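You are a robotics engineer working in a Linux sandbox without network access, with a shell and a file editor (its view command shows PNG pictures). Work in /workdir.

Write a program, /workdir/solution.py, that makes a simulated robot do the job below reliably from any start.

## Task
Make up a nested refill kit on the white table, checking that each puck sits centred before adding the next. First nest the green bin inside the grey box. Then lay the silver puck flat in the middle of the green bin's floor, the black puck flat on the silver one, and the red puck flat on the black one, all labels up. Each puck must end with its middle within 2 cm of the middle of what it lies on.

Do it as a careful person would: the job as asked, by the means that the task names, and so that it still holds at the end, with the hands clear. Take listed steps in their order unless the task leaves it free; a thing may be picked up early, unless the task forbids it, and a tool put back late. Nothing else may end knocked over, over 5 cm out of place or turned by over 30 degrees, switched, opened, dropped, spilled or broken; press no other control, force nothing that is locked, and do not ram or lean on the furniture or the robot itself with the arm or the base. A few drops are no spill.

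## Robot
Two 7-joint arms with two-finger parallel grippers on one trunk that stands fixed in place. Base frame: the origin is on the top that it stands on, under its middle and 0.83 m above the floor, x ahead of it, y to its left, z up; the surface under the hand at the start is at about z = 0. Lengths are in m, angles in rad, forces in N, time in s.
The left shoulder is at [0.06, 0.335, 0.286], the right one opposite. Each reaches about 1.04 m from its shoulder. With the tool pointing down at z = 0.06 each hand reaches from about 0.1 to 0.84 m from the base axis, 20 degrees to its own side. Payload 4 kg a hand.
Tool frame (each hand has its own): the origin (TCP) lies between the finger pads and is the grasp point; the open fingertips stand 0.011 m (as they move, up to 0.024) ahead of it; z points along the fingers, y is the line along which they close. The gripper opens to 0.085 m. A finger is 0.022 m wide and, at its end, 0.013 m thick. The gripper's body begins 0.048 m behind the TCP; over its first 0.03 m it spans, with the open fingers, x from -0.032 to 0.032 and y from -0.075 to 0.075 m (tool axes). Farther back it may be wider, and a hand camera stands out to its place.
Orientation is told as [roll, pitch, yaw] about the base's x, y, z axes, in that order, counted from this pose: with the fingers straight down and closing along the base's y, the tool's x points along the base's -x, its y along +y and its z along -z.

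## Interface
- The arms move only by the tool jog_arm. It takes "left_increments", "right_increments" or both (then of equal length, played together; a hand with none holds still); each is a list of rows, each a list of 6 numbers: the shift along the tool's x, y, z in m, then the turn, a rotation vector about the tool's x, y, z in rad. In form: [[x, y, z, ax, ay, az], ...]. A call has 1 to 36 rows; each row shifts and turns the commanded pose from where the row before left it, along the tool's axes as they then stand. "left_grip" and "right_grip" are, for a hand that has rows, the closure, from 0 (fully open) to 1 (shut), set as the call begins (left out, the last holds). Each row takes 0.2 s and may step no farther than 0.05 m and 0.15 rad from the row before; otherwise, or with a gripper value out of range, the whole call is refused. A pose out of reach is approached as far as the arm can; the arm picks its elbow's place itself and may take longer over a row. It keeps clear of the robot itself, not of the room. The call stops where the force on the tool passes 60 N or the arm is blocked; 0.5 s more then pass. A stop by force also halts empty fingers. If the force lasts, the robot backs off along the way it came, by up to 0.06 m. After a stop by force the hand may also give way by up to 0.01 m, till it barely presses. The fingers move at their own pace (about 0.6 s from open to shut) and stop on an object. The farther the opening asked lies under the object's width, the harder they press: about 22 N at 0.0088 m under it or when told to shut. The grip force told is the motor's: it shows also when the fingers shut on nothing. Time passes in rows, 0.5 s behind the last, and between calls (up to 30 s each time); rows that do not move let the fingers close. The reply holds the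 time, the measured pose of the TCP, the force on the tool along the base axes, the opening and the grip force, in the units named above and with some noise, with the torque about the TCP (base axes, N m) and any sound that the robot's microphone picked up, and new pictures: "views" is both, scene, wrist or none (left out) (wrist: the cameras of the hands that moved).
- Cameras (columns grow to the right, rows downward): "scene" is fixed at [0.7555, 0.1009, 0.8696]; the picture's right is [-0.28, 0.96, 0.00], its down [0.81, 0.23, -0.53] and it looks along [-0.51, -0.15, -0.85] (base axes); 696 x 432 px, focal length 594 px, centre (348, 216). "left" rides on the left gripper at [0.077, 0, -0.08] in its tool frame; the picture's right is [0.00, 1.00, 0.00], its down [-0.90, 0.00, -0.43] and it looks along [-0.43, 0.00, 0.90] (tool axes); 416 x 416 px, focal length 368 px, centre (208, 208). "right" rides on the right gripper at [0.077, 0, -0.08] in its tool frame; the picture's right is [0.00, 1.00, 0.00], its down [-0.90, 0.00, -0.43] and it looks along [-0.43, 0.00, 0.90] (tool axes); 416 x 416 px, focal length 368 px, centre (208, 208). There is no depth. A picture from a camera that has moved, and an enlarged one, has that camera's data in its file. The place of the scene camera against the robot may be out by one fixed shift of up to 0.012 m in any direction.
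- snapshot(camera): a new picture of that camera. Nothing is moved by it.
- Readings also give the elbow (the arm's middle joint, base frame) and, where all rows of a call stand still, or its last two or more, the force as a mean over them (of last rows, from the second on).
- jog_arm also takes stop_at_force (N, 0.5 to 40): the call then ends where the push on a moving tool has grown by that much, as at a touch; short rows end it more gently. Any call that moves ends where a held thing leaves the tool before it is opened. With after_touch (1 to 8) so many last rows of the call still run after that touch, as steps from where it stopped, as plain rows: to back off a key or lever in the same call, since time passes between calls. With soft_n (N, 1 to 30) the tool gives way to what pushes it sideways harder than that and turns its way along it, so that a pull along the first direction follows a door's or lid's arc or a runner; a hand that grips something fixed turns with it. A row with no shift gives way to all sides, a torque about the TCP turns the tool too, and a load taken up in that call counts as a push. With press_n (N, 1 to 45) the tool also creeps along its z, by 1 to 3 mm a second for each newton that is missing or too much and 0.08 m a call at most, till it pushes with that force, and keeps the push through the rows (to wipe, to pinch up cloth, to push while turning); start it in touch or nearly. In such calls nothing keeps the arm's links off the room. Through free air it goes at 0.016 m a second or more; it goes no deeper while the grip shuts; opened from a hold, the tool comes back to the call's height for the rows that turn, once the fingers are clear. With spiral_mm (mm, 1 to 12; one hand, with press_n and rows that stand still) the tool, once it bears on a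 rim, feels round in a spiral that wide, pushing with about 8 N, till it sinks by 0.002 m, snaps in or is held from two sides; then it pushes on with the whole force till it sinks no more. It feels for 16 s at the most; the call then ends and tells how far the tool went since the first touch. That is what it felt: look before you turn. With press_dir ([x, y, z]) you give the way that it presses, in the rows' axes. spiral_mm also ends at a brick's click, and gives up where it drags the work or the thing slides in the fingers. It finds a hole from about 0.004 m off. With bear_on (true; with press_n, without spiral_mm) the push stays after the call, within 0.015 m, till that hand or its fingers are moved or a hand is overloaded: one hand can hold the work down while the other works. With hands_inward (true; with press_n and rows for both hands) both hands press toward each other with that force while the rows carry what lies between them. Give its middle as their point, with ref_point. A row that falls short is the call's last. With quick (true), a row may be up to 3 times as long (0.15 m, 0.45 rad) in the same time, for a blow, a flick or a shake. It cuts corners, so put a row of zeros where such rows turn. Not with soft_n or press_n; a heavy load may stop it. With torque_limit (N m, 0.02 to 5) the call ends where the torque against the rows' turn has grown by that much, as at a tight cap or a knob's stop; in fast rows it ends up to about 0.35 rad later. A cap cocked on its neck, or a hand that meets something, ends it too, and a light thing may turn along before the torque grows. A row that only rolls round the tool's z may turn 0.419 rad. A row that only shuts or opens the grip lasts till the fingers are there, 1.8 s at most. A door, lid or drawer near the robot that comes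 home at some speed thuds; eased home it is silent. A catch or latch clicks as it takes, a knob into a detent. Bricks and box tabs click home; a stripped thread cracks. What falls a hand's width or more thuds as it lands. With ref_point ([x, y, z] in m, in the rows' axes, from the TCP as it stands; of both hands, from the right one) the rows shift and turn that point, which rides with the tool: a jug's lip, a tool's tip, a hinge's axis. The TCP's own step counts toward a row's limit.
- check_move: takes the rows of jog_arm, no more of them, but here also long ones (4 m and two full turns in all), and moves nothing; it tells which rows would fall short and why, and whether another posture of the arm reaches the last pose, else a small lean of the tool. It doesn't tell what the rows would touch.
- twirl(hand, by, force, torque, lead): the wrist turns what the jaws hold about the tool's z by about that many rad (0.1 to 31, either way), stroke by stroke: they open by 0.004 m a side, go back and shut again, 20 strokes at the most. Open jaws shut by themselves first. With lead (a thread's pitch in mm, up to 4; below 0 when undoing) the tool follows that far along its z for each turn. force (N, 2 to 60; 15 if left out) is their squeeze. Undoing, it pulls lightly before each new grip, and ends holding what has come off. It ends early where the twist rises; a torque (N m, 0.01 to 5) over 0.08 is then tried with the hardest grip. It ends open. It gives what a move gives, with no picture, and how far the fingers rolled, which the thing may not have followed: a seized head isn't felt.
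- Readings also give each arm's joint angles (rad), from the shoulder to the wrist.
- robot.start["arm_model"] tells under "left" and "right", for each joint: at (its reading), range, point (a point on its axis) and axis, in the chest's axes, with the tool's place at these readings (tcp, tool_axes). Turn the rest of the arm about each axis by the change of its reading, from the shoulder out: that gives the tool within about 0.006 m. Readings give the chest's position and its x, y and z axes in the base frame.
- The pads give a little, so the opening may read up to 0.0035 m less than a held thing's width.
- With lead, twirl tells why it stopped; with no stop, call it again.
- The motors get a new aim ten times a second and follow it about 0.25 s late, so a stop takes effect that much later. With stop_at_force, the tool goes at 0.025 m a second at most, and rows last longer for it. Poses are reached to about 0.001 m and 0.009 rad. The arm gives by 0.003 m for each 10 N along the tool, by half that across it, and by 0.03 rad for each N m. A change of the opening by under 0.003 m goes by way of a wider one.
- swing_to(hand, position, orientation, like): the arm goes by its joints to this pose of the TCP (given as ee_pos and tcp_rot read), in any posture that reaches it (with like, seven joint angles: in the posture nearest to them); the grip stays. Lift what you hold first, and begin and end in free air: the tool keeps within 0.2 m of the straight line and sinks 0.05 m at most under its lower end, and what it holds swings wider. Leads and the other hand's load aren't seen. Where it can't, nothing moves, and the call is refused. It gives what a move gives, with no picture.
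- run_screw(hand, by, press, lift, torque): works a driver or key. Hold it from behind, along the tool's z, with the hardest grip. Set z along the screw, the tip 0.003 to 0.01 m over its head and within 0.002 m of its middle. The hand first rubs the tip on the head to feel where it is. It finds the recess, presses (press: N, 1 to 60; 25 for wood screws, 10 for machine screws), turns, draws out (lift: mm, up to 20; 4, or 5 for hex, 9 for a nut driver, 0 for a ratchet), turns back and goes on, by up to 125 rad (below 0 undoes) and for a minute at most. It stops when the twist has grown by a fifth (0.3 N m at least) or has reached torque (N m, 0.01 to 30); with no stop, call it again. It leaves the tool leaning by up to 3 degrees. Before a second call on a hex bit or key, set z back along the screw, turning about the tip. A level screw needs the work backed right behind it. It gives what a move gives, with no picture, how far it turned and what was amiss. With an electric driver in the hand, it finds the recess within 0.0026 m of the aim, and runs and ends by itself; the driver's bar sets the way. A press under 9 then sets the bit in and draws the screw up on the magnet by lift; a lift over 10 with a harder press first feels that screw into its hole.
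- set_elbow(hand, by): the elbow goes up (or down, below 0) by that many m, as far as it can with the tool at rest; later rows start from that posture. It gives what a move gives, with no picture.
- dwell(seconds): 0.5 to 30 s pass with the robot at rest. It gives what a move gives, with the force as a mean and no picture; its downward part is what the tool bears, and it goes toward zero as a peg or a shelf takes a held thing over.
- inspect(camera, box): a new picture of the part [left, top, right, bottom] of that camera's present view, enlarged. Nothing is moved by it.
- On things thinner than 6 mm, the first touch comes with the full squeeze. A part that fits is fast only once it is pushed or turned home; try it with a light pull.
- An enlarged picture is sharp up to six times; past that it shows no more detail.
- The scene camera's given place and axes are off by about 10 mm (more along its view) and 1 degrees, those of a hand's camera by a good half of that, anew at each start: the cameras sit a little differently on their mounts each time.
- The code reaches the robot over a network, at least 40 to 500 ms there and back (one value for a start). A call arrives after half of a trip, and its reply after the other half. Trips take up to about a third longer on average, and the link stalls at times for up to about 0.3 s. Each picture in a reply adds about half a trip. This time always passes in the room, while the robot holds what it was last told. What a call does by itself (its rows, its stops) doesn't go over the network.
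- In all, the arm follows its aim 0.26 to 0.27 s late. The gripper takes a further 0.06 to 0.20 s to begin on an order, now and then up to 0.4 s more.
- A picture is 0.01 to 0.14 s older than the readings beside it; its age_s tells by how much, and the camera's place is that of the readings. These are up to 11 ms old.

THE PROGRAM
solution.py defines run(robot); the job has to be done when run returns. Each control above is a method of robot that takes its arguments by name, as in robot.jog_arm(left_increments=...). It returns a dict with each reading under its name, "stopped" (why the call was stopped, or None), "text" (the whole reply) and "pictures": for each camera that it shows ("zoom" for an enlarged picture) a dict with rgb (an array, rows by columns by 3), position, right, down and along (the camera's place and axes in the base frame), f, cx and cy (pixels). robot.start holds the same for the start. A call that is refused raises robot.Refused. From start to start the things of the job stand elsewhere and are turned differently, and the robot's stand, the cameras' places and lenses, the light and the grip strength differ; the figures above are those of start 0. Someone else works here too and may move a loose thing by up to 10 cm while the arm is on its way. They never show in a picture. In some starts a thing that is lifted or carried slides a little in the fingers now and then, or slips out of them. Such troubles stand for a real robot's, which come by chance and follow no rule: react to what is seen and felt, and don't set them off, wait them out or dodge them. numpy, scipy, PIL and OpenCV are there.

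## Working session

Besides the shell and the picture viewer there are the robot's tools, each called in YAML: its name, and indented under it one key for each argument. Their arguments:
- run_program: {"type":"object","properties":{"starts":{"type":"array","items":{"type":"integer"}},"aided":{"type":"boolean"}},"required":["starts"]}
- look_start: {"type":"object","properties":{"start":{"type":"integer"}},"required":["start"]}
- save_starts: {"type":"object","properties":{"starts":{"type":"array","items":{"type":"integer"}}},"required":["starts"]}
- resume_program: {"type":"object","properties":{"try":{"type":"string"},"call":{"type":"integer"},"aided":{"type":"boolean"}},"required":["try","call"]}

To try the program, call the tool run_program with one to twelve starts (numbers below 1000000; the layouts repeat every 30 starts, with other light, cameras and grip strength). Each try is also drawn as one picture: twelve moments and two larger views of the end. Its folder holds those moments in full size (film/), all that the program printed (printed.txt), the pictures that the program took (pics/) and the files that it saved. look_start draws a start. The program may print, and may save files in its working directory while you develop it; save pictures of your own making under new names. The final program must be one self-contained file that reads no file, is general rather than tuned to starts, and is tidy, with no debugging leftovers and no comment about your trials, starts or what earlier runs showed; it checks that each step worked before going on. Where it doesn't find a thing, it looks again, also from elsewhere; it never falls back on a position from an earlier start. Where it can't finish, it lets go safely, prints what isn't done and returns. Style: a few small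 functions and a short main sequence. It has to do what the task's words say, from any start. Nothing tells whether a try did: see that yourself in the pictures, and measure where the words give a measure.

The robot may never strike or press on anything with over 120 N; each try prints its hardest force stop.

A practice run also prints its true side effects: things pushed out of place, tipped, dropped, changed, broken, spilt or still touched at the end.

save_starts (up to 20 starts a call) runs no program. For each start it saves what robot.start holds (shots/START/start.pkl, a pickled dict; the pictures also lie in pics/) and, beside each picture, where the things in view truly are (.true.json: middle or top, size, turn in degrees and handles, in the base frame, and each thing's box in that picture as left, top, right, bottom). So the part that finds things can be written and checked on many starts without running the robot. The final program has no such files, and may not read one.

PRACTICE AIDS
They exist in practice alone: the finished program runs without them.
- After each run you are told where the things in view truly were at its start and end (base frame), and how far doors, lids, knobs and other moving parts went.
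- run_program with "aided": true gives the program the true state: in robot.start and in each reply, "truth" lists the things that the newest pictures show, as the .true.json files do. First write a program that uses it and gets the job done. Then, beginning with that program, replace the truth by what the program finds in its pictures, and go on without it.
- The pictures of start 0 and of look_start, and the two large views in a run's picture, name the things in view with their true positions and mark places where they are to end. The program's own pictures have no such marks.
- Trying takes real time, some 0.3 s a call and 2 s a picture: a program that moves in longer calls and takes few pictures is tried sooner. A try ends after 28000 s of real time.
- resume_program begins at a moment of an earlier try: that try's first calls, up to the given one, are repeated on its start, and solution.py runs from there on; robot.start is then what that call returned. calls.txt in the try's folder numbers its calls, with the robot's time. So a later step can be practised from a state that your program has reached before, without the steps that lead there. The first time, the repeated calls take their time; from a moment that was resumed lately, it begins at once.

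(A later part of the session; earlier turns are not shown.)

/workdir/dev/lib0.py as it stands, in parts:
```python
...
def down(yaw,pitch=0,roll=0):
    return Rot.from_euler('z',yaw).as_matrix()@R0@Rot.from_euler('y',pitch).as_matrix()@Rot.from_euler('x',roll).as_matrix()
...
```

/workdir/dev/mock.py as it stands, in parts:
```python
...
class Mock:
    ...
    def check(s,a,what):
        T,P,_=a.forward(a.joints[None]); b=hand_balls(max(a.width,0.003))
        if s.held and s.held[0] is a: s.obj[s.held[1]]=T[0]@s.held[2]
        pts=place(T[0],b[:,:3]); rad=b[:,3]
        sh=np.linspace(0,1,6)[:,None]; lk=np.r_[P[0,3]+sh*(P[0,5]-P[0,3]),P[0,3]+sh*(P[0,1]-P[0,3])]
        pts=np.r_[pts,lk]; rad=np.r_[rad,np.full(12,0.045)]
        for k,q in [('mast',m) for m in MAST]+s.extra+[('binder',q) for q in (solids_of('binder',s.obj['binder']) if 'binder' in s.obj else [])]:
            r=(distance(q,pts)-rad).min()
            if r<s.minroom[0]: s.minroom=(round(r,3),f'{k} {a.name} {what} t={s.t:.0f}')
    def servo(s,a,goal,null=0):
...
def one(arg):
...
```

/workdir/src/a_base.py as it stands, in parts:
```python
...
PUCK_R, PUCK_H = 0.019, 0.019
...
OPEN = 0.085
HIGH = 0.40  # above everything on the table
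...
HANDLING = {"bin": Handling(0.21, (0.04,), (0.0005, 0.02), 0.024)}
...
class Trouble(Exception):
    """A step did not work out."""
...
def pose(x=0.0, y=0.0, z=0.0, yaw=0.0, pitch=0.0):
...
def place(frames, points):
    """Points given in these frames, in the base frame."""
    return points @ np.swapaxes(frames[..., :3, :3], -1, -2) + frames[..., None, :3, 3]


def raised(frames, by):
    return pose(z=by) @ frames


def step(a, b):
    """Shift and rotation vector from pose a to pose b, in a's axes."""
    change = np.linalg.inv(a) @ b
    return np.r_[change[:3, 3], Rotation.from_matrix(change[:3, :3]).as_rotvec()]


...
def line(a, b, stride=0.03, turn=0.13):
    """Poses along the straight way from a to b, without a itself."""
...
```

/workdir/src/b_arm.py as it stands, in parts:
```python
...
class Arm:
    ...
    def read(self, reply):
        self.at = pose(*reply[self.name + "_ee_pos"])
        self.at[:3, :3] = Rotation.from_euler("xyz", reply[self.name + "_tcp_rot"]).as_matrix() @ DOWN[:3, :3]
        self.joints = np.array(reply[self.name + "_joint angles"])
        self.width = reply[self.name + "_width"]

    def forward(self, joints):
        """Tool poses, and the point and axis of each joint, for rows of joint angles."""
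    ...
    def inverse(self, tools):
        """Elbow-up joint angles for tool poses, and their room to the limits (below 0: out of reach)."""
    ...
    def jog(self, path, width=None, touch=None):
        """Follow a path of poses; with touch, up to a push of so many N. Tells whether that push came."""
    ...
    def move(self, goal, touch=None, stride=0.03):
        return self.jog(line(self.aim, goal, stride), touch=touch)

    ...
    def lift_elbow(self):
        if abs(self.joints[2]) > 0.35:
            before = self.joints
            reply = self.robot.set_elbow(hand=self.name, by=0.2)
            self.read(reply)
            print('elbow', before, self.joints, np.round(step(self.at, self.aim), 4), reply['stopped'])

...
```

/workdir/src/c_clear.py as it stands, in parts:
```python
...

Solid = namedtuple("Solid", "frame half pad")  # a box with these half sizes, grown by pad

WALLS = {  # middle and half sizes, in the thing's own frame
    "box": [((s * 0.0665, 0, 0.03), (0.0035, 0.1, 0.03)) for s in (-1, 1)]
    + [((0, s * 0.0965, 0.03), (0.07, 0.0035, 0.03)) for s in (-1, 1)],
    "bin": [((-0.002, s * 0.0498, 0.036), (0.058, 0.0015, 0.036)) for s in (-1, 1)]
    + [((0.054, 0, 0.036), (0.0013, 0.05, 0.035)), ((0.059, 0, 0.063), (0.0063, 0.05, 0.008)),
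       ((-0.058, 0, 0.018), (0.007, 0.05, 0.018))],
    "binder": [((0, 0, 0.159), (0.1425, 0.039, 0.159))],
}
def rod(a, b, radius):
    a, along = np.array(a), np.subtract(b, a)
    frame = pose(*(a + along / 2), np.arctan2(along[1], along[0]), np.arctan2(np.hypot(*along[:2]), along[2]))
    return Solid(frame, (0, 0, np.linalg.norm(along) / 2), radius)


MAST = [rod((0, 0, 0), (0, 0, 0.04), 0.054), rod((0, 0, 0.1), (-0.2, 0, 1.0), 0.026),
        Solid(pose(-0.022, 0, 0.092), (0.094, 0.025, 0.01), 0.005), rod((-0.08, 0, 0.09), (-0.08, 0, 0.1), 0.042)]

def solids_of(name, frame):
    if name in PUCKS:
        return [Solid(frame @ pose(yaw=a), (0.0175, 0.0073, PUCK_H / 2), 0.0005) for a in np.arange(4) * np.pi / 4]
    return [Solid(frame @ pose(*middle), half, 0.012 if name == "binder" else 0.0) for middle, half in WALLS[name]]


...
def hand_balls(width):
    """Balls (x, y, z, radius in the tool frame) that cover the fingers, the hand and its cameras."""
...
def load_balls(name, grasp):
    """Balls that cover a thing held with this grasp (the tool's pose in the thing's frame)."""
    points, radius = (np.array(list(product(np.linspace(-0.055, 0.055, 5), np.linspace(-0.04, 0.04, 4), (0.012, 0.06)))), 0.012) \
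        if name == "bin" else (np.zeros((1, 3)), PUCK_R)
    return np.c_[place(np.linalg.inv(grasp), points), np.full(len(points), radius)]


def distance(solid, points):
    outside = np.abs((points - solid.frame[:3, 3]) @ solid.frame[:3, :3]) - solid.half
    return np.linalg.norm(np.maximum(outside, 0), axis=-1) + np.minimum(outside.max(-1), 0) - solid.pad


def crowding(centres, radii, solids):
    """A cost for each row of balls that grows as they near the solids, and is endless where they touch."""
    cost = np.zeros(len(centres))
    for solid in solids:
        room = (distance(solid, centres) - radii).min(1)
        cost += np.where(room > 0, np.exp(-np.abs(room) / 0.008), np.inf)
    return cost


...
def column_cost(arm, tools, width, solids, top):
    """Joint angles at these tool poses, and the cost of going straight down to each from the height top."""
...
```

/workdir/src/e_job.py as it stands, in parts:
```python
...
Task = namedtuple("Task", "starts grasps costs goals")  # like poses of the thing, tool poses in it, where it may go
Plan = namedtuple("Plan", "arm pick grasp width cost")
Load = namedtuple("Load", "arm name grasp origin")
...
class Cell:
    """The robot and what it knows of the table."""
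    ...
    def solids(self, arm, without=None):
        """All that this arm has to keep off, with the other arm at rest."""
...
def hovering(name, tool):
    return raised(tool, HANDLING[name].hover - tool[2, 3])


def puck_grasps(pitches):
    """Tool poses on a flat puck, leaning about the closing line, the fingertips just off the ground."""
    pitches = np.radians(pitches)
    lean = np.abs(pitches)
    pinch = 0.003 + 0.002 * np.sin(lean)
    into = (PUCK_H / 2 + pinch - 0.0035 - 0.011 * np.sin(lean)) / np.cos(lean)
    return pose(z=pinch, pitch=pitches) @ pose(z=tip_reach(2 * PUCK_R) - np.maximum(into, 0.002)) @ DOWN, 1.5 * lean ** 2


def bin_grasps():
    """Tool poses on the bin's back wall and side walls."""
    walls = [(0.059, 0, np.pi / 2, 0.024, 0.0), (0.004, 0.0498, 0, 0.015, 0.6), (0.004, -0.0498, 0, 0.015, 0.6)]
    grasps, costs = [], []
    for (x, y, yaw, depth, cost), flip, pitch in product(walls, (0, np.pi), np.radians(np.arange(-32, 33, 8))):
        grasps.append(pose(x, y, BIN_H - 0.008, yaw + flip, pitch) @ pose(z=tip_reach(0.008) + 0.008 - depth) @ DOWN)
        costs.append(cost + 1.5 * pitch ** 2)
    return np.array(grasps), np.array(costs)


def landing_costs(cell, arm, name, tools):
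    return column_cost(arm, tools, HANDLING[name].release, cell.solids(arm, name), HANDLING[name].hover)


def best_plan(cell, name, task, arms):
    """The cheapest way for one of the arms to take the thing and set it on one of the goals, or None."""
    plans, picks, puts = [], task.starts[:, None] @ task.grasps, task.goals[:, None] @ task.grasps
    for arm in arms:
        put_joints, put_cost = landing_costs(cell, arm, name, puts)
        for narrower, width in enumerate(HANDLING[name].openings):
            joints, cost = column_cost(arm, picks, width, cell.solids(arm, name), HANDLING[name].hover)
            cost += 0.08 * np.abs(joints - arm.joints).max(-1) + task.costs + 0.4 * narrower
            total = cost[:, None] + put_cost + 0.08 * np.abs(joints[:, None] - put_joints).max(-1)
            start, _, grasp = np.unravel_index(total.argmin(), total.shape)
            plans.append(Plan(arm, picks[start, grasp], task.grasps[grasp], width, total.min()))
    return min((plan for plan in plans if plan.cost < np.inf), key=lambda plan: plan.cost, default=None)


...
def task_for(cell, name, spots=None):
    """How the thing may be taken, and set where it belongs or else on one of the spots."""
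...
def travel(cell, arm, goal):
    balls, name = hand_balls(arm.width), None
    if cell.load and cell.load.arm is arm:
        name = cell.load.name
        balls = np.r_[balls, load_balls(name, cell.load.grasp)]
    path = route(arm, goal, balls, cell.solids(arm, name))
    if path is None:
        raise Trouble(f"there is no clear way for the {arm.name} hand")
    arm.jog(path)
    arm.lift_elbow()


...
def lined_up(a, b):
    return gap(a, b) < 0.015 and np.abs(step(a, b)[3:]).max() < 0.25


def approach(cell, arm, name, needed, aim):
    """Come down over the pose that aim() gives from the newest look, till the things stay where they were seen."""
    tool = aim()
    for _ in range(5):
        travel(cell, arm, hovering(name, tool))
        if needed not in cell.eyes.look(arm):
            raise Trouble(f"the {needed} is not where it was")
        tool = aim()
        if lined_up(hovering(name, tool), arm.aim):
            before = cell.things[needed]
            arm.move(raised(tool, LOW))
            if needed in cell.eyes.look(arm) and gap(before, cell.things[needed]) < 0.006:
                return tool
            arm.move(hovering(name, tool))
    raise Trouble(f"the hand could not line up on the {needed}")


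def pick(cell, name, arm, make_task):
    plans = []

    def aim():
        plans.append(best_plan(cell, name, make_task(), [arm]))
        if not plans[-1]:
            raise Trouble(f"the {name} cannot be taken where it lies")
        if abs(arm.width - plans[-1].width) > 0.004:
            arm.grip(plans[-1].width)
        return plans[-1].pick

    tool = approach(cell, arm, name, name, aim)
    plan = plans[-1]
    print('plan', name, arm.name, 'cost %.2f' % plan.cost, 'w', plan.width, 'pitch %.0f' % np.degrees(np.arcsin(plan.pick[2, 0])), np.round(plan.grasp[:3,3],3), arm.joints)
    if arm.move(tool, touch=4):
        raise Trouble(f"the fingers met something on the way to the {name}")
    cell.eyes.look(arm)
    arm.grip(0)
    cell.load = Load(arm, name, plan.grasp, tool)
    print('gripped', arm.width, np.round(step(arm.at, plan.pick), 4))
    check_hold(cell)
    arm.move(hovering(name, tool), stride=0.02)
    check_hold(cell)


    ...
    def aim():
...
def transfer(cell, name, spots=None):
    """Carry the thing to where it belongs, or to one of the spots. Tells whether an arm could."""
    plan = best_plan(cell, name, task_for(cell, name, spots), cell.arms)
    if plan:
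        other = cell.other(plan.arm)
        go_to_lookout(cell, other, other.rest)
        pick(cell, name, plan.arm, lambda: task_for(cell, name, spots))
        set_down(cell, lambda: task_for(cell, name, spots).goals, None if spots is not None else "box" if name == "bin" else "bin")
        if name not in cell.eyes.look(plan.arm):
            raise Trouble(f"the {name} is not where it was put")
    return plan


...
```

```bash
cd /workdir; python - <<'E'
p='src/c_clear.py'; s=open(p).read()
s=s.replace('''Solid = namedtuple("Solid", "frame half pad")  # a box with these half sizes, grown by pad''','''Solid = namedtuple("Solid", "frame half radius")  # a box with these half sizes, grown round its z by the radius''')
s=s.replace('''"binder": [((0, 0, 0.159), (0.1425, 0.039, 0.159))]''','''"binder": [((0, 0, 0.165), (0.155, 0.051, 0.165))]''')
s=s.replace('''MAST = [rod((0, 0, 0), (0, 0, 0.04), 0.054), rod((0, 0, 0.1), (-0.2, 0, 1.0), 0.026),
        Solid(pose(-0.022, 0, 0.092), (0.094, 0.025, 0.01), 0.005), rod((-0.08, 0, 0.09), (-0.08, 0, 0.1), 0.042)]''',
'''MAST = [rod((0, 0, 0), (0, 0, 0.09), 0.054), rod((0, 0, 0.1), (-0.2, 0, 1.0), 0.026),
        Solid(pose(-0.022, 0, 0.1), (0.094, 0.025, 0.022), 0.005)]''')
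s=s.replace('''        return [Solid(frame @ pose(yaw=a), (0.0175, 0.0073, PUCK_H / 2), 0.0005) for a in np.arange(4) * np.pi / 4]
    return [Solid(frame @ pose(*middle), half, 0.012 if name == "binder" else 0.0) for middle, half in WALLS[name]]''',
'''        return [Solid(frame, (0, 0, PUCK_H / 2), PUCK_R)]
    return [Solid(frame @ pose(*middle), half, 0) for middle, half in WALLS[name]]''')
s=s.replace('''    outside = np.abs((points - solid.frame[:3, 3]) @ solid.frame[:3, :3]) - solid.half
    return np.linalg.norm(np.maximum(outside, 0), axis=-1) + np.minimum(outside.max(-1), 0) - solid.pad''',
'''    """How far points lie outside the solid."""
    x, y, z = np.moveaxis(np.maximum(np.abs((points - solid.frame[:3, 3]) @ solid.frame[:3, :3]) - solid.half, 0), -1, 0)
    return np.hypot(np.maximum(np.hypot(x, y) - solid.radius, 0), z)''')
open(p,'w').write(s)
p='src/e_job.py'; s=open(p).read()
s=s.replace('''def approach(cell, arm, name, needed, aim):
    """Come down over the pose that aim() gives from the newest look, till the things stay where they were seen."""
    tool = aim()
''','''def approach(cell, arm, name, needed, tool, aim):
    """Come down over the pose that aim() gives from the newest look, till the things stay where they were seen."""
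''')
s=s.replace('''def pick(cell, name, arm, make_task):
    plans = []
''','''def pick(cell, name, plan, make_task):
    arm, plans = plan.arm, []
''').replace("approach(cell, arm, name, name, aim)","approach(cell, arm, name, name, plan.pick, aim)").replace("approach(cell, arm, name, needed, aim)","approach(cell, arm, name, needed, aim(), aim)")
s=s.replace("pick(cell, name, plan.arm, lambda","pick(cell, name, plan, lambda")
open(p,'w').write(s)
p='dev/mock.py'; s=open(p).read()
s=s.replace("s.minroom=(round(r,3),","s.minroom=(round(float(r),3),")
open(p,'w').write(s)
E
export OMP_NUM_THREADS=1 OPENBLAS_NUM_THREADS=1; python dev/mock.py "range(30)" "[None]"
```

```text
 0 None  ok T=216 cpu=15 (0.042, 'cross screwdriver right jog t=79') bin:r/0.53/p0 silver:r/2.01/p0 black:l/2.34/p8 red:r/1.35/p-16 
 1 None  ok T=219 cpu=24 (0.018, 'cross screwdriver left jog t=125') bin:r/0.68/p0 bin:l/0.46/p0 silver:l/2.07/p0 black:l/2.46/p16 red:l/1.28/p16 ['ASIDE bin']
 2 None  ok T=189 cpu=13 (0.027, 'mast right jog t=130') bin:l/1.16/p16 silver:l/1.98/p0 black:r/2.45/p-16 red:r/1.43/p-16 
 3 None  ok T=180 cpu=12 (0.016, 'mast left jog t=114') bin:l/0.55/p-8 silver:l/2.09/p-8 black:l/2.47/p-16 red:l/1.36/p-16 
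 4 None  ok T=236 cpu=14 (0.006, 'binder left jog t=32') bin:l/0.73/p-16 silver:r/2.05/p0 black:l/2.46/p-16 red:r/1.39/p-16 
 5 None  ok T=170 cpu=11 (0.013, 'binder left jog t=37') bin:l/1.10/p-16 silver:l/2.06/p0 black:l/2.40/p-8 red:l/1.35/p8 
 6 None  ok T=173 cpu=13 (0.014, 'cross screwdriver left jog t=75') bin:l/1.04/p-24 silver:l/2.01/p0 black:l/2.35/p-16 red:l/1.21/p8 
 7 None  ok T=192 cpu=11 (0.017, 'mast left jog t=132') bin:r/0.47/p0 silver:r/2.13/p-8 black:l/2.64/p-24 red:l/1.50/p24 
 8 None  ok T=200 cpu=12 (0.064, 'binder left jog t=87') bin:r/0.57/p-8 silver:l/2.37/p16 black:l/2.37/p16 red:l/1.94/p24 
 9 None  ok T=185 cpu=13 (0.014, 'cross screwdriver right jog t=76') bin:r/0.45/p8 silver:r/2.00/p0 black:r/2.47/p-16 red:r/1.91/p-24 multiprocessing.pool.RemoteTraceback: 
"""
Traceback (most recent call last):
  File "/workdir/dev/mock.py", line 105, in one
    n,seed=arg; t=time.time(); m=Mock(n,seed); buf=io.StringIO()
                                 ~~~~^^^^^^^^
  File "/workdir/dev/mock.py", line 20, in __init__
    elif x['name']!='puck' and len(x['size'])==3: s.extra.append((x['name'],Solid(pose(*p,a),np.array(x['size'])/2,0)))
                                   ~^^^^^^^^
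KeyError: 'size'
"""

The above exception was the direct cause of the following exception:

Traceback (most recent call last):
  File "/workdir/dev/mock.py", line 118, in <module>
    for r in p.imap(one,jobs): print(r,flush=True)
             ~~~~~~^^^^^^^^^^
KeyError: 'size'
```

```bash
cd /workdir; sed -i "s/len(x\['size'\])==3/len(x.get('size',[]))==3/" dev/mock.py; sed -i 's/@ DOWN, 1.5 \* lean \*\* 2/@ DOWN, 4 * lean ** 2/; s/cost + 1.5 \* pitch \*\* 2/cost + 3 * pitch ** 2/' src/e_job.py; cat > dev/dbg.py <<'E'
import sys; sys.argv=sys.argv[:1]+sys.argv[1:]
exec(open('/workdir/dev/mock.py').read().split("def one(")[0])
np.set_printoptions(linewidth=200,precision=2,suppress=True)
m=Mock(int(sys.argv[1])); cell=Cell(m)
task=task_for(cell,'bin')
for arm in cell.arms:
    picks,puts=task.starts[:,None]@task.grasps,task.goals[:,None]@task.grasps
    j,c=column_cost(arm,picks,0.04,cell.solids(arm,'bin'),0.21); print(arm.name,'pick'); print(c.reshape(6,9)); print(arm.inverse(picks[0])[1].reshape(6,9))
    j,c=landing_costs(cell,arm,'bin',puts); print('put'); print(c.reshape(12,9)); print(j[...,6].reshape(12,9)[:,4])
E
python dev/dbg.py 1
```

```text
left pick
[[ inf  inf  inf  inf  inf  inf  inf  inf  inf]
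 [ inf  inf  inf  inf  inf  inf  inf  inf  inf]
 [ inf  inf  inf  inf  inf  inf  inf  inf  inf]
 [ inf  inf  inf 0.56  inf  inf  inf  inf  inf]
 [ inf  inf  inf  inf 0.3  0.15  inf  inf  inf]
 [ inf  inf  inf  inf 0.46  inf  inf  inf  inf]]
[[ 0.4   0.31  0.23  0.16  0.09  0.03 -0.01 -0.03 -0.11]
 [-0.04 -0.03 -0.01  0.03  0.09  0.16  0.23  0.13  0.05]
 [-1.   -0.89 -0.69 -0.23 -0.11 -0.06 -0.12 -0.16 -0.19]
 [ 0.36  0.24  0.13  0.01 -0.11 -0.23 -0.69 -0.89 -1.  ]
 [-0.25 -0.2  -0.13 -0.04  0.05  0.15  0.08  0.01 -0.04]
 [ 0.47  0.36  0.25  0.15  0.05 -0.04 -0.13 -0.2  -0.25]]
put
[[ inf  inf 0.6  0.36 0.33 0.33 0.35 0.38 0.41]
 [0.33 0.33 0.33 0.33 0.33 0.34 0.35 0.39 0.86]
 [ inf  inf  inf  inf  inf  inf  inf  inf  inf]
 [ inf  inf  inf  inf  inf  inf  inf  inf  inf]
 [ inf  inf  inf  inf  inf  inf  inf  inf  inf]
 [ inf  inf  inf  inf  inf  inf  inf  inf  inf]
 [0.33 0.33 0.34 0.35 0.38 0.46 0.66  inf  inf]
 [ inf  inf 0.66 0.46 0.38 0.38 0.48 0.64 0.81]
 [ inf  inf  inf  inf  inf  inf  inf  inf  inf]
 [ inf  inf  inf  inf  inf  inf  inf  inf  inf]
 [ inf  inf  inf  inf  inf  inf  inf  inf  inf]
 [ inf  inf  inf  inf  inf  inf  inf  inf  inf]]
[ 2.21 -0.93 -2.32  0.82 -2.53  0.62 -0.71  2.43  0.63 -2.51  0.83 -2.31]
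right pick
[[ inf  inf  inf  inf  inf  inf  inf  inf  inf]
 [ inf  inf  inf  inf  inf  inf  inf  inf  inf]
 [ inf  inf 1.97  inf  inf  inf  inf  inf  inf]
 [ inf  inf  inf  inf  inf  inf 0.98  inf  inf]
 [0.   0.   0.   0.01 0.02  inf  inf  inf  inf]
 [ inf  inf  inf  inf 0.18 0.03 0.   0.   0.  ]]
[[ 0.67  0.56  0.4   0.18 -1.   -1.   -1.   -1.   -1.  ]
 [-1.   -1.   -1.   -1.   -1.    0.18  0.4   0.55  0.67]
 [ 0.88  0.74  0.57  0.34 -0.05 -1.   -1.   -1.   -1.  ]
 [-1.   -1.   -1.   -1.   -0.05  0.34  0.57  0.74  0.88]
 [ 0.78  0.86  0.6   0.44  0.34  0.28 -1.   -1.   -1.  ]
 [-1.   -1.   -1.    0.28  0.55  0.76  0.94  1.04  0.78]]
put
[[ inf  inf 0.69 0.45 0.42 0.39 0.37 0.36 0.45]
 [0.35 0.36 0.37 0.39 0.41 0.43 0.44 0.46 0.91]
 [ inf  inf  inf  inf  inf  inf  inf  inf  inf]
 [ inf  inf  inf  inf  inf  inf  inf  inf  inf]
 [ inf  inf  inf  inf  inf  inf  inf  inf  inf]
 [ inf  inf  inf  inf  inf  inf  inf  inf  inf]
 [0.33 0.33 0.33 0.33 0.33 0.33 0.33 0.33 0.34]
 [0.34 0.33 0.33 0.33 0.33 0.33 0.33 0.33 0.34]
 [ inf  inf  inf  inf  inf  inf  inf  inf  inf]
 [ inf  inf  inf  inf  inf  inf  inf  inf  inf]
 [ inf  inf  inf  inf  inf  inf  inf  inf  inf]
 [ inf  inf  inf  inf  inf  inf  inf  inf  inf]]
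[ 1.74 -1.4   0.28 -2.86  0.   -3.14 -1.45  1.69 -3.14  0.   -2.87  0.27]
```

```bash
cd /workdir; sed -i 's/(0.004, 0.0498, 0, 0.015, 0.6), (0.004, -0.0498, 0, 0.015, 0.6)/(0.004, 0.0498, 0, 0.012, 0.3), (0.004, -0.0498, 0, 0.012, 0.3)/' src/e_job.py; export OMP_NUM_THREADS=1 OPENBLAS_NUM_THREADS=1; python dev/mock.py "range(30)" "[None]"
```

```text
 0 None  ok T=215 cpu=17 (0.042, 'cross screwdriver right jog t=79') bin:r/0.53/p0 silver:r/2.01/p0 black:l/2.39/p8 red:r/1.45/p-8 
 1 None  ok T=216 cpu=18 (0.026, 'mast left jog t=145') bin:r/1.40/p0 silver:r/2.12/p0 black:l/2.41/p-8 red:l/1.46/p-16 
 2 None  ok T=165 cpu=13 (0.021, 'mast left jog t=103') bin:l/1.28/p16 silver:l/1.98/p0 black:l/2.78/p8 red:l/1.53/p16 
 3 None  ok T=224 cpu=14 (0.015, 'mast right jog t=136') bin:l/0.58/p-8 silver:r/2.05/p0 black:r/2.75/p-16 red:l/1.55/p-8 
 4 None  ok T=236 cpu=16 (0.006, 'binder left jog t=32') bin:l/0.85/p-16 silver:r/2.05/p0 black:l/2.65/p-16 red:r/1.58/p-16 
 5 None  ok T=170 cpu=13 (0.013, 'binder left jog t=37') bin:l/1.22/p-16 silver:l/2.06/p0 black:l/2.45/p-8 red:l/1.39/p8 
 6 None  ok T=191 cpu=14 (0.018, 'cross screwdriver right jog t=77') bin:r/1.28/p0 silver:r/2.01/p0 black:l/2.50/p8 red:l/1.26/p-8 
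 7 None  ok T=193 cpu=12 (0.009, 'mast left jog t=127') bin:r/0.47/p0 silver:r/2.18/p-8 black:l/2.93/p16 red:l/1.72/p16 
 8 None  ok T=210 cpu=11 (0.053, 'binder left jog t=88') bin:r/0.60/p-8 silver:l/2.52/p8 black:l/2.38/p-8 red:l/2.22/p-24 
 9 None  ok T=216 cpu=14 (0.014, 'cross screwdriver right jog t=76') bin:r/0.48/p8 silver:r/2.00/p0 black:l/2.53/p-8 red:r/2.35/p-24 
10 None  ok T=173 cpu=15 (0.021, 'cross screwdriver right jog t=79') bin:r/0.43/p0 silver:r/1.98/p0 black:r/2.38/p-8 red:r/1.28/p-8 
11 None  ok T=191 cpu=13 (0.016, 'cross screwdriver left jog t=73') bin:l/0.49/p0 silver:l/2.46/p8 black:l/3.80/p-32 red:l/3.35/p-32 
12 None  ok T=190 cpu=15 (0.007, 'binder left jog t=25') bin:l/2.16/p8 silver:l/2.04/p0 black:l/2.61/p8 red:r/2.14/p-24 
13 None  ok T=195 cpu=16 (0.026, 'mast left jog t=137') bin:r/0.86/p16 silver:l/2.03/p0 black:l/2.38/p8 red:l/1.24/p-8 
14 None  ok T=203 cpu=17 (0.01, 'mast right jog t=130') bin:l/1.74/p-16 silver:l/2.03/p0 black:r/2.79/p8 red:r/1.31/p-8 
15 None  ok T=202 cpu=17 (0.032, 'binder left jog t=1') bin:l/0.59/p8 silver:r/2.01/p0 black:r/2.43/p8 red:r/1.58/p-16 
16 None  ok T=209 cpu=16 (0.007, 'mast right jog t=106') bin:r/0.47/p0 silver:r/2.02/p0 black:r/3.50/p-16 red:l/2.40/p-24 
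17 None  ok T=217 cpu=16 (0.002, 'mast left jog t=135') bin:r/0.67/p0 silver:l/2.02/p0 black:l/3.30/p8 red:r/1.83/p-16 
18 None  FAIL T=43 cpu=9 (0.019, 'binder left jog t=1')  ['TROUBLE there is no clear way for the right hand']
19 None  ok T=195 cpu=14 (0.042, 'binder left jog t=44') bin:l/0.93/p-16 silver:l/2.27/p8 black:l/2.41/p-8 red:r/1.54/p-8 
20 None  ok T=210 cpu=14 (0.032, 'binder right jog t=50') bin:r/1.03/p16 silver:r/2.02/p0 black:l/2.34/p8 red:r/1.50/p8 
21 None  ok T=183 cpu=15 (0.014, 'mast right jog t=95') bin:r/0.72/p0 silver:r/2.29/p0 black:r/2.60/p0 red:r/1.40/p-8 
22 None  ok T=168 cpu=13 (0.027, 'binder left jog t=31') bin:l/0.64/p-8 silver:l/2.03/p0 black:l/2.32/p-8 red:l/1.26/p8 
23 None  ok T=196 cpu=15 (0.028, 'cross screwdriver right jog t=87') bin:r/1.50/p0 silver:r/2.06/p0 black:r/2.61/p-16 red:r/1.32/p-8 
24 None  ok T=184 cpu=14 (0.094, 'cross screwdriver left jog t=149') bin:l/0.67/p-8 silver:l/2.88/p-16 black:l/3.66/p-24 red:l/1.91/p-16 
25 None  ok T=166 cpu=16 (0.016, 'cross screwdriver right jog t=76') bin:r/0.48/p0 silver:r/2.00/p0 black:r/2.45/p-8 red:r/1.27/p-8 
26 None  ok T=224 cpu=12 (0.0, 'mast right jog t=131') bin:l/0.92/p-16 silver:r/2.07/p0 black:r/4.18/p-8 red:l/1.42/p-8 
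27 None  ok T=222 cpu=14 (0.016, 'cross screwdriver right jog t=72') bin:r/0.47/p0 silver:r/2.06/p0 black:l/2.88/p-16 red:r/1.71/p-16 
28 None  ok T=205 cpu=13 (0.056, 'cross screwdriver right jog t=91') bin:l/1.02/p-16 silver:r/2.20/p8 black:r/2.42/p8 red:r/1.40/p-8 
29 None  ok T=235 cpu=15 (0.016, 'cross screwdriver right jog t=96') bin:l/1.79/p-8 silver:r/2.00/p0 black:l/2.65/p-16 red:r/1.52/p8 
```

```bash
cd /workdir; python - <<'E'
p='src/c_clear.py'; s=open(p).read()
i=s.index('def crowding(')
s=s[:i]+'''def clearances(arm, joints, balls, solids):
    """For each row of joint angles, the room between the arm and each solid, its own foot and the table."""
    tools, points, _ = arm.forward(joints)
    share = np.linspace(0, 1, 6)[:, None]
    links = [points[:, None, 3] + share * part * (points[:, None, end] - points[:, None, 3]) for end, part in ((5, 0.9), (1, 0.5))]
    hand = place(tools, balls[:, :3])
    centres, radii = np.concatenate([hand, *links], 1), np.r_[balls[:, 3], np.full(12, 0.05)]
    rooms = [distance(solid, centres) - radii for solid in solids]
    rooms.append(distance(rod(arm.base[:3, 3], arm.points[1], 0.062), hand) - balls[:, 3])
    rooms.append((hand[..., 2] - balls[:, 3] - 0.005)[:, balls[:, 2] < -0.05])
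    return np.stack([room.min(1) for room in rooms], 1)


def column_cost(arm, tools, width, solids, top):
    """Joint angles at these tool poses, and the cost of going straight down to each from the height top."""
    shape, tools = tools.shape[:-2], tools.reshape(-1, 4, 4)
    joints, cost, balls = np.zeros((len(tools), 7)), np.zeros(len(tools)), hand_balls(width)
    for share in (0, 1, 0.12, 0.25, 0.4, 0.6):
        alive = np.flatnonzero(np.isfinite(cost))
        if len(alive):
            angles, spare = arm.inverse(raised(tools[alive], share * np.maximum(top - tools[alive, 2, 3], 0)))
            if share == 0:
                joints[alive] = angles
            rooms = np.c_[clearances(arm, angles, balls, solids), 0.08 * spare + 0.005 * np.sign(spare)]
            good = (rooms.min(1) > 0) & (np.abs(angles - joints[alive]).max(1) < 1.5)
            cost[alive] = np.where(good, np.maximum(cost[alive], np.exp(-rooms / 0.008).sum(1)), np.inf)
    return joints.reshape(shape + (7,)), cost.reshape(shape)


def route(arm, start, goal, balls, solids):
    """A clear path between tool poses: straight up, across by the joints, straight down. None if there is none."""
    best, best_cost, share = None, np.inf, 0.5 - 0.5 * np.cos(np.linspace(0, np.pi, 25))[:, None]
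    for height in (0.15, 0.21, 0.3, HIGH, HIGH + 0.07):
        ends = np.array([raised(end, max(0, height - end[2, 3])) for end in (start, goal)])
        (first, last), spare = arm.inverse(ends)
        for lead in (1, 0.4, 2.5) if spare.min() > -0.06 else ():
            joints = first + share ** np.r_[lead, np.ones(5), lead] * (last - first)
            rooms = clearances(arm, joints, balls, solids)
            cost = np.exp(-rooms / 0.025).sum(1).max() + height + 0.1 * (lead != 1)
            if cost < best_cost and np.all(rooms > np.minimum(rooms[0] - 0.001, 0)):
                best, best_cost = np.array([start, *arm.forward(joints)[0][:-1], ends[1], goal]), cost
    return best


def paced(corners):
    """Poses along a path through these corners, as far apart as a row may step, and closer at its ends."""
    fine = np.concatenate([corners[:1], *(line(a, b, 0.003, 0.01) for a, b in zip(corners, corners[1:]))])
    steps = np.array([step(a, b) for a, b in zip(fine, fine[1:])])
    done = np.cumsum(np.maximum(np.linalg.norm(steps[:, :3], axis=1) / 0.044, np.linalg.norm(steps[:, 3:], axis=1) / 0.132))
    marks = np.linspace(0, done[-1], int(done[-1]) + 2)
    marks = np.r_[marks[1] / 3, marks[1:-1], marks[-1] - marks[1] / 3, marks[-1]]
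    return fine[1:][np.searchsorted(done, marks)]
'''
open(p,'w').write(s)
p='src/e_job.py'; s=open(p).read()
s=s.replace('''    balls, name = hand_balls(arm.width), None
    if cell.load and cell.load.arm is arm:
        name = cell.load.name
        balls = np.r_[balls, load_balls(name, cell.load.grasp)]
    path = route(arm, goal, balls, cell.solids(arm, name))
    if path is None:
        raise Trouble(f"there is no clear way for the {arm.name} hand")
    arm.jog(path)
    arm.lift_elbow()
''','''    if lined_up(arm.aim, goal):
        return arm.move(goal)
    path = way(cell, arm, arm.aim, goal, *(cell.load[1:3] if cell.load else ()))
    if path is None:
        raise Trouble(f"there is no clear way for the {arm.name} hand")
    arm.jog(paced(path))
    arm.lift_elbow()
''')
s=s.replace('''def best_plan(cell, name, task, arms):
    """The cheapest way for one of the arms to take the thing and set it on one of the goals, or None."""
''','''def way(cell, arm, start, goal, name=None, grasp=None):
    """A path for the open hand, or for the hand that holds the named thing with this grasp."""
    balls = np.r_[hand_balls(HANDLING[name].release), load_balls(name, grasp)] if name else hand_balls(OPEN)
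    return route(arm, start, goal, balls, cell.solids(arm, name))


def best_plan(cell, name, task, arms):
    """The cheapest way for one of the arms to take the thing and set it on one of the goals, or None."""
''')
s=s.replace('''            start, _, grasp = np.unravel_index(total.argmin(), total.shape)
            plans.append(Plan(arm, picks[start, grasp], task.grasps[grasp], width, total.min()))
    return min((plan for plan in plans if plan.cost < np.inf), key=lambda plan: plan.cost, default=None)
''','''            for index in np.argsort(total, axis=None)[:5]:
                start, goal, grasp = np.unravel_index(index, total.shape)
                plans.append(Plan(total.flat[index], arm, picks[start, grasp], puts[goal, grasp], task.grasps[grasp], width))
    for plan in sorted((plan for plan in plans if plan.cost < np.inf), key=lambda plan: plan.cost):
        above = hovering(name, plan.pick)
        if way(cell, plan.arm, above, hovering(name, plan.put), name, plan.grasp) is not None and (
                lined_up(plan.arm.aim, above) or way(cell, plan.arm, plan.arm.aim, above) is not None):
            return plan
    return None
''').replace('"arm pick grasp width cost"','"cost arm pick put grasp width"')
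open(p,'w').write(s)
E
export OMP_NUM_THREADS=1 OPENBLAS_NUM_THREADS=1; python dev/mock.py "[1,4,12,17,18,26,11,24]" "[None]"
```

```text
 1 None  ok T=180 cpu=17 (0.026, 'mast left jog t=118') bin:r/1.40/p0 silver:r/2.13/p0 black:l/2.41/p-8 red:l/1.45/p-8 
 4 None  ok T=200 cpu=19 (0.006, 'binder left jog t=25') bin:l/0.85/p-16 silver:r/2.05/p0 black:l/2.66/p-16 red:r/1.59/p-16 
12 None  ok T=167 cpu=21 (0.007, 'binder left jog t=24') bin:l/2.19/p8 silver:l/2.04/p0 black:l/2.61/p8 red:r/2.15/p-24 
17 None  ok T=186 cpu=20 (0.002, 'mast left jog t=115') bin:r/0.67/p0 silver:l/2.02/p0 black:l/3.30/p8 red:r/1.86/p-16 
18 None  ok T=178 cpu=22 (0.004, 'binder right jog t=38') bin:r/1.15/p24 silver:r/1.99/p0 black:r/3.45/p-24 red:r/1.34/p8 
26 None  ok T=195 cpu=20 (0.0, 'mast right jog t=117') bin:l/0.92/p-16 silver:r/2.08/p0 black:r/4.18/p-8 red:l/1.43/p-8 
11 None  ok T=177 cpu=16 (0.016, 'cross screwdriver left jog t=69') bin:l/0.50/p0 silver:l/2.48/p8 black:l/3.82/p-32 red:l/3.38/p-32 
24 None  ok T=172 cpu=18 (0.094, 'cross screwdriver left jog t=141') bin:l/0.69/p-8 silver:l/2.90/p-16 black:l/3.70/p-24 red:l/1.94/p-16 
```

```bash
cd /workdir/src; cat a_base.py b_arm.py c_clear.py d_truth.py e_job.py > ../solution.py
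```

```text
(no output)
```

run_program:
  starts: [0,1,26]
  aided: true

```text
start 0: the program ran to its end; ended at 219 s after 103 calls; force stops 0; side effects: none; picture: runs/008_start0/film.png
truly, at the start (base frame, m): parts bin middle [0.309, 0.269, 0.036], turned -94.0 degrees; puck middle [0.543, -0.114, 0.01], turned 23.0 degrees; first green parts bin top [0.309, 0.27, 0.003], turned -94.0 degrees; puck middle [0.131, -0.155, 0.01], turned -118.0 degrees; puck middle [0.307, -0.393, 0.01], turned 77.0 degrees; cross screwdriver middle [0.46, -0.167, 0.015], turned -84.0 degrees; clipboard middle [0.56, 0.183, 0.009], turned 0.0 degrees; ring binder middle [0.5, 0.45, 0.159], turned -90.0 degrees; parts box middle [0.211, 0.036, 0.03], turned -111.0 degrees; hex key set middle [0.5, -0.45, 0.014], turned -100.0 degrees
truly, at the end (base frame, m): parts bin middle [0.211, 0.037, 0.04], turned 159.0 degrees; spare box top [0.211, 0.036, 0.004], turned -111.0 degrees; puck middle [0.219, 0.034, 0.017], turned 98.0 degrees; first green parts bin top [0.212, 0.037, 0.007], turned 159.0 degrees; puck middle [0.221, 0.032, 0.035], turned -31.0 degrees; puck middle [0.223, 0.029, 0.054], turned 152.0 degrees; spray bottle trigger middle [0.42, -0.633, 0.225], turned to -0.0 degrees (shut 0.0, open 20.0); ring binder middle [0.5, 0.45, 0.159], turned -90.0 degrees
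truly, parts that move: spray bottle trigger turns from 0 (shut) to 20 (open) degrees: -0 at the start, -0 to -0 on the way, -0 at the end
elbow [ 0.963  0.791 -0.405  1.042  0.288  1.361  1.752] [ 1.037  0.768 -0.234  1.047  0.162  1.344  1.827] [-0.0003 -0.0005  0.0004  0.002  -0.002  -0.0012] None
MOVED bin [0.309 0.269 0.   ] [0.28  0.352 0.   ] -94 -91 tilt 0 view 7 [array([0.152, 0.473, 0.43 ]), array([0.306, 0.21 , 0.142])]
plan bin right cost 0.56 w 0.04 pitch 0 [0.059 0.    0.072] [ 1.157  1.012 -0.222  0.763  0.192  1.381  1.81 ]
gripped 0.0123 [ 0.0015  0.0002  0.0003  0.      0.     -0.0015]
touch True [-0.0007  0.0006 -0.0004 -0.005  -0.      0.0017] 0.0123 [ 1.424  0.548  0.136  1.991 -0.117  0.609 -0.012]
elbow [ 0.73   0.707  0.543  1.45  -0.393  1.094 -0.321] [ 0.672  0.691  0.44   1.443 -0.316  1.08  -0.379] [-0.001   0.0025 -0.0016 -0.002   0.004   0.0018] None
plan silver right cost 2.02 w 0.066 pitch 0 [0.    0.    0.017] [ 0.654  0.759  0.408  1.504 -0.346  0.953 -0.353]
gripped 0.0374 [-0.001   0.0011 -0.0032  0.      0.     -0.0002]
held silver view 19 [-0.0014 -0.0002 -0.004 ] tilt 0 yaw 117 0.0374
held silver view 20 [-0.0012 -0.0005 -0.0038] tilt 0 yaw 117 0.0374
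touch True [ 0.0018 -0.0003  0.0031  0.004   0.002  -0.    ] 0.0374 [ 1.176e+00  6.530e-01  3.300e-02  2.018e+00 -5.400e-02  4.690e-01
 -2.000e-03]
held silver view 21 [-0.0018 -0.0001 -0.0031] tilt 0 yaw 117 0.0374
elbow [ 1.072  0.705 -0.745  1.593  0.681  1.112  1.108] [ 1.337  0.599 -0.281  1.606  0.363  0.984  1.367] [ 0.0002  0.0008  0.0004 -0.0044  0.0034 -0.003 ] None
plan black left cost 2.42 w 0.066 pitch -8 [-0.002  0.     0.018] [ 1.349  0.672 -0.26   1.665  0.408  0.857  1.316]
gripped 0.0378 [ 0.0013  0.0007  0.0004 -0.0044  0.0034 -0.003 ]
touch True [ 0.0003 -0.002  -0.0005  0.0038 -0.0024  0.0054] 0.0378 [1.166 0.576 0.04  2.08  0.084 0.609 0.426]
plan red right cost 1.45 w 0.066 pitch -8 [-0.002  0.     0.018] [-0.241  0.363  0.01   2.281  0.005  0.635  0.037]
gripped 0.038 [-0.0011 -0.001   0.0012 -0.     -0.0056 -0.0002]
elbow [ 0.792  0.553 -0.52   1.758  0.279  1.052 -0.321] [ 0.845  0.538 -0.438  1.759  0.232  1.042 -0.274] [ 0.0006 -0.0007  0.0001  0.0023 -0.0006  0.002 ] None
touch True [-0.0006  0.0025 -0.001  -0.0003  0.0016 -0.002 ] 0.038 [ 0.88   0.667 -0.384  1.84   0.298  0.836 -0.321]
END {'bin': (True, 0.001), 'silver': (True, 0.0085), 'black': (True, 0.0028), 'red': (True, 0.0036)}

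start 1: the program ran to its end; ended at 162 s after 93 calls; force stops 0; side effects: none; picture: runs/008_start1/film.png
truly, at the start (base frame, m): parts bin middle [0.286, 0.316, 0.036], turned 31.0 degrees; spare box top [0.213, -0.001, 0.004], turned 163.0 degrees; puck middle [0.375, -0.238, 0.01], turned -23.0 degrees; first green parts bin top [0.285, 0.316, 0.003], turned 31.0 degrees; puck middle [-0.001, -0.11, 0.01], turned 178.0 degrees; puck middle [0.308, -0.264, 0.01], turned 179.0 degrees; cross screwdriver middle [0.445, -0.25, 0.015], turned -84.0 degrees; ring binder middle [0.55, 0.4, 0.159], turned -90.0 degrees; clipboard middle [0.545, 0.1, 0.009], turned 0.0 degrees; parts box middle [0.213, -0.001, 0.03], turned 163.0 degrees; hex key set middle [0.55, -0.5, 0.014], turned -100.0 degrees
truly, at the end (base frame, m): parts bin middle [0.212, -0.002, 0.04], turned -107.0 degrees; spare box top [0.213, -0.001, 0.004], turned 163.0 degrees; puck middle [0.217, 0.005, 0.017], turned -46.0 degrees; first green parts bin top [0.213, -0.001, 0.007], turned -107.0 degrees; puck middle [0.217, 0.005, 0.036], turned -122.0 degrees; puck middle [0.218, 0.004, 0.054], turned 120.0 degrees
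elbow [ 1.063  0.988 -0.405  0.627  0.339  1.569  2.386] [ 1.115  0.965 -0.192  0.639  0.159  1.548  2.452] [ 0.0008  0.0001  0.0008 -0.002  -0.     -0.0021] None
plan bin right cost 1.40 w 0.04 pitch 0 [ 0.004 -0.05   0.084] [ 1.105  0.99  -0.197  0.77   0.169  1.395  2.436]
gripped 0.0029 [ 0.     -0.0004  0.0002 -0.002   0.002  -0.0021]
touch True [ 0.0001 -0.     -0.001  -0.     -0.005  -0.0035] 0.0029 [ 1.443  0.463  0.229  2.115 -0.182  0.588  0.19 ]
elbow [ 0.846  0.316  0.721  2.142 -0.302  0.782  0.059] [ 0.56   0.276  0.351  2.133 -0.143  0.752 -0.12 ] [ 0.0006 -0.0012  0.0006 -0.003  -0.     -0.0056] None
plan silver right cost 2.13 w 0.066 pitch 0 [0.    0.    0.017] [ 0.511  0.401  0.302  2.201 -0.223  0.567 -0.047]
gripped 0.038 [ 0.0001  0.0008  0.0009 -0.003  -0.     -0.0056]
touch True [ 0.0023  0.0007 -0.0007  0.005  -0.002   0.0032] 0.038 [ 1.215  0.611  0.119  2.114 -0.169  0.421 -1.368]
elbow [ 1.223  0.686 -0.71   1.618  0.372  1.103 -0.969] [ 1.578  0.574 -0.122  1.634 -0.016  1.049 -0.62 ] [ 0.0021 -0.0025 -0.0021 -0.0012 -0.0036 -0.0083] None
plan black left cost 2.45 w 0.066 pitch -8 [-0.002  0.     0.018] [ 1.593  0.653 -0.096  1.691 -0.026  0.913 -0.6  ]
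gripped 0.0372 [ 0.0023 -0.0016  0.0007 -0.0009 -0.0016 -0.0063]
touch True [-0.0016  0.0007 -0.0008  0.0047  0.0036  0.0048] 0.0372 [ 1.105  0.581  0.12   2.065 -0.321  0.599 -0.738]
plan red left cost 1.48 w 0.066 pitch -8 [-0.002  0.     0.018] [ 1.251  0.948  0.344  1.075 -0.461  1.143 -1.702]
gripped 0.0378 [-0.0008 -0.     -0.0001 -0.0015  0.0074  0.0038]
touch True [ 0.0012  0.0003 -0.     -0.0001 -0.0034 -0.0004] 0.0378 [ 1.082  0.555  0.087  2.018 -0.239  0.682 -0.62 ]
END {'bin': (True, 0.0014), 'silver': (True, 0.0086), 'black': (True, 0.0), 'red': (True, 0.0014)}

start 26: the program ran to its end; ended at 205 s after 116 calls; force stops 0; side effects: none; picture: runs/008_start26/film.png
truly, at the start (base frame, m): parts bin middle [0.267, 0.332, 0.036], turned 82.0 degrees; spare box top [0.202, 0.114, 0.004], turned -92.0 degrees; puck middle [0.262, -0.039, 0.01], turned -142.0 degrees; first green parts bin top [0.267, 0.331, 0.003], turned 82.0 degrees; puck middle [0.051, 0.094, 0.01], turned -89.0 degrees; puck middle [0.203, -0.166, 0.01], turned 71.0 degrees; ring binder middle [0.5, 0.5, 0.159], turned -90.0 degrees; cross screwdriver middle [0.352, -0.15, 0.015], turned -84.0 degrees; parts box middle [0.202, 0.114, 0.03], turned -92.0 degrees; clipboard middle [0.452, 0.2, 0.009], turned 0.0 degrees
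truly, at the end (base frame, m): parts bin middle [0.203, 0.112, 0.04], turned -2.0 degrees; puck middle [0.193, 0.11, 0.017], turned -110.0 degrees; puck middle [0.193, 0.112, 0.036], turned -8.0 degrees; puck middle [0.194, 0.107, 0.054], turned 141.0 degrees; spray bottle trigger middle [0.42, -0.583, 0.225], turned to -0.0 degrees (shut 0.0, open 20.0); ring binder middle [0.5, 0.5, 0.159], turned -90.0 degrees
truly, parts that move: spray bottle trigger turns from 0 (shut) to 20 (open) degrees: -0 at the start, -0 to -0 on the way, -0 at the end
ded pose is now the measured one
held bin view 9 [ 0.0302 -0.0038  0.1348] tilt 0 yaw 1 0.0
TROUBLE the bin is not where it was
MOVED bin [0.267 0.332 0.   ] [0.261 0.337 0.   ] 82 83 tilt 0 view 10 [array([0.279, 0.39 , 0.214]), array([ 0.227, -0.363,  0.43 ])]
plan bin left cost 1.09 w 0.04 pitch -16 [ 0.059 -0.002  0.072] [-0.365  0.281 -0.209  2.224  0.169  0.922  0.155]
gripped 0.0123 [-0.0001  0.0006 -0.     -0.0001 -0.0013 -0.0004]
elbow [ 0.394  0.36  -0.777  1.915  0.386  1.251  0.26 ] [ 0.517  0.321 -0.604  1.916  0.33   1.227  0.33 ] [ 0.0003  0.001   0.0014 -0.0031 -0.0032  0.003 ] None
touch True [ 0.0008  0.0017 -0.0016  0.0031  0.0032 -0.003 ] 0.0123 [ 0.648  0.585 -0.482  2.1    0.541  0.843  0.082]
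elbow [ 0.545  0.389 -0.543  2.025  0.279  0.798  0.848] [ 0.71   0.353 -0.321  2.032  0.157  0.778  0.974] [-0.0008 -0.0021 -0.0008  0.003  -0.      0.0032] None
plan silver right cost 2.04 w 0.066 pitch 0 [0.    0.    0.017] [ 0.86   0.447 -0.131  2.101  0.099  0.602 -0.012]
gripped 0.0379 [-0.0021  0.     -0.      0.      0.      0.0014]
held silver view 23 [-0.0014  0.0001  0.0046] tilt 0 yaw 98 0.0372
touch True [ 0.     -0.0006 -0.0049 -0.004   0.002  -0.0014] 0.0372 [ 1.148  0.733 -0.201  1.792  0.234  0.637 -0.054]
held silver view 24 [-0.0025 -0.0002  0.0049] tilt 0 yaw 98 0.0372
plan black right cost 4.09 w 0.066 pitch -8 [-0.002  0.     0.018] [ 1.407  0.592 -0.133  1.813 -0.07   0.806 -1.045]
gripped 0.038 [-0.0005 -0.0013 -0.0004 -0.0012 -0.0016  0.0057]
touch True [ 0.0027 -0.      0.0005  0.0031 -0.0004  0.0005] 0.038 [ 1.14   0.785 -0.298  1.635  0.347  0.902  0.244]
elbow [ 0.977  0.747 -0.702  1.477  0.658  1.166  1.089] [ 1.229  0.649 -0.241  1.489  0.335  1.049  1.335] [ 0.0026  0.0012  0.0029 -0.0038  0.0054  0.0015] None
plan red left cost 1.41 w 0.066 pitch -8 [-0.002  0.     0.018] [ 1.241  0.723 -0.225  1.55   0.372  0.923  1.286]
gripped 0.0377 [ 0.0042  0.0001  0.0009 -0.0035  0.0054  0.0035]
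held red view 36 [0.0043 0.0005 0.0002] tilt 0 yaw -82 0.0377
held red view 37 [0.0047 0.0003 0.0009] tilt 0 yaw -82 0.0377
touch True [-0.0005 -0.0024 -0.0013  0.0017  0.0036 -0.0018] 0.0377 [1.115 0.415 0.003 2.332 0.159 0.511 0.454]
held red view 38 [ 0.004  -0.0001  0.0008] tilt 0 yaw -82 0.0377
MOVED red [0.194 0.112 0.056] [0.194 0.107 0.054] 82 0 tilt 0 view 39 [array([0.192, 0.109, 0.151]), array([ 0.227, -0.364,  0.43 ])]
END {'bin': (True, 0.0022), 'silver': (True, 0.0102), 'black': (True, 0.002), 'red': (True, 0.0051)}
```

```bash
cd /workdir; head -12 runs/008_start26/printed.txt | cut -c1-400; sed -n 14,34p runs/008_start26/calls.txt; ls runs/008_start26 | head -8; ls runs/008_start26/pics | head -3; du -sh runs/008_start26; df -h /workdir | tail -1
```

```text
elbow [-0.867  0.229 -0.827  2.073  0.23   1.201  0.054] [-0.387  0.154 -0.253  2.087  0.122  1.175  0.208] [-0.0014  0.0008  0.0004 -0.0004 -0.0023  0.002 ] None
plan bin left cost 0.92 w 0.04 pitch -16 [ 0.059 -0.002  0.072] [-0.356  0.295 -0.239  2.21   0.176  0.923  0.131]
gripped 0.0121 [ 0.0008  0.      0.0013 -0.0004 -0.0023  0.002 ]
TROUBLE the bin is not in the fingers
TROUBLE2 stopped in row 1 (left hand): the held thing left the tool; the commanded pose is now the measured one
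held bin view 9 [ 0.0302 -0.0038  0.1348] tilt 0 yaw 1 0.0
TROUBLE the bin is not where it was
MOVED bin [0.267 0.332 0.   ] [0.261 0.337 0.   ] 82 83 tilt 0 view 10 [array([0.279, 0.39 , 0.214]), array([ 0.227, -0.363,  0.43 ])]
plan bin left cost 1.09 w 0.04 pitch -16 [ 0.059 -0.002  0.072] [-0.365  0.281 -0.209  2.224  0.169  0.922  0.155]
gripped 0.0123 [-0.0001  0.0006 -0.     -0.0001 -0.0013 -0.0004]
elbow [ 0.394  0.36  -0.777  1.915  0.386  1.251  0.26 ] [ 0.517  0.321 -0.604  1.916  0.33   1.227  0.33 ] [ 0.0003  0.001   0.0014 -0.0031 -0.0032  0.003 ] None
touch True [ 0.0008  0.0017 -0.0016  0.0031  0.0032 -0.003 ] 0.0123 [ 0.648  0.585 -0.482  2.1    0.541  0.843  0.082]
14 35.4 s jog_arm
15 37.4 s set_elbow
16 37.5 s snapshot
17 39.3 s jog_arm
18 40.5 s jog_arm
19 40.6 s snapshot
20 44.1 s jog_arm
21 44.1 s snapshot
22 45.4 s jog_arm
23 47.5 s jog_arm
24 49.0 s dwell
25 49.8 s jog_arm
26 51.5 s jog_arm
27 51.5 s snapshot
28 53.2 s dwell
29 54.0 s jog_arm
30 55.2 s jog_arm
31 56.0 s jog_arm
32 56.1 s snapshot
33 58.0 s jog_arm
34 58.1 s snapshot
calls.txt
film
film.png
pics
printed.txt
solution.py
v000.pkl
v001.pkl
000_left.json
000_left.png
000_right.json
35M	runs/008_start26
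/dev/vda        252G  1.6G   80G   2% /
```

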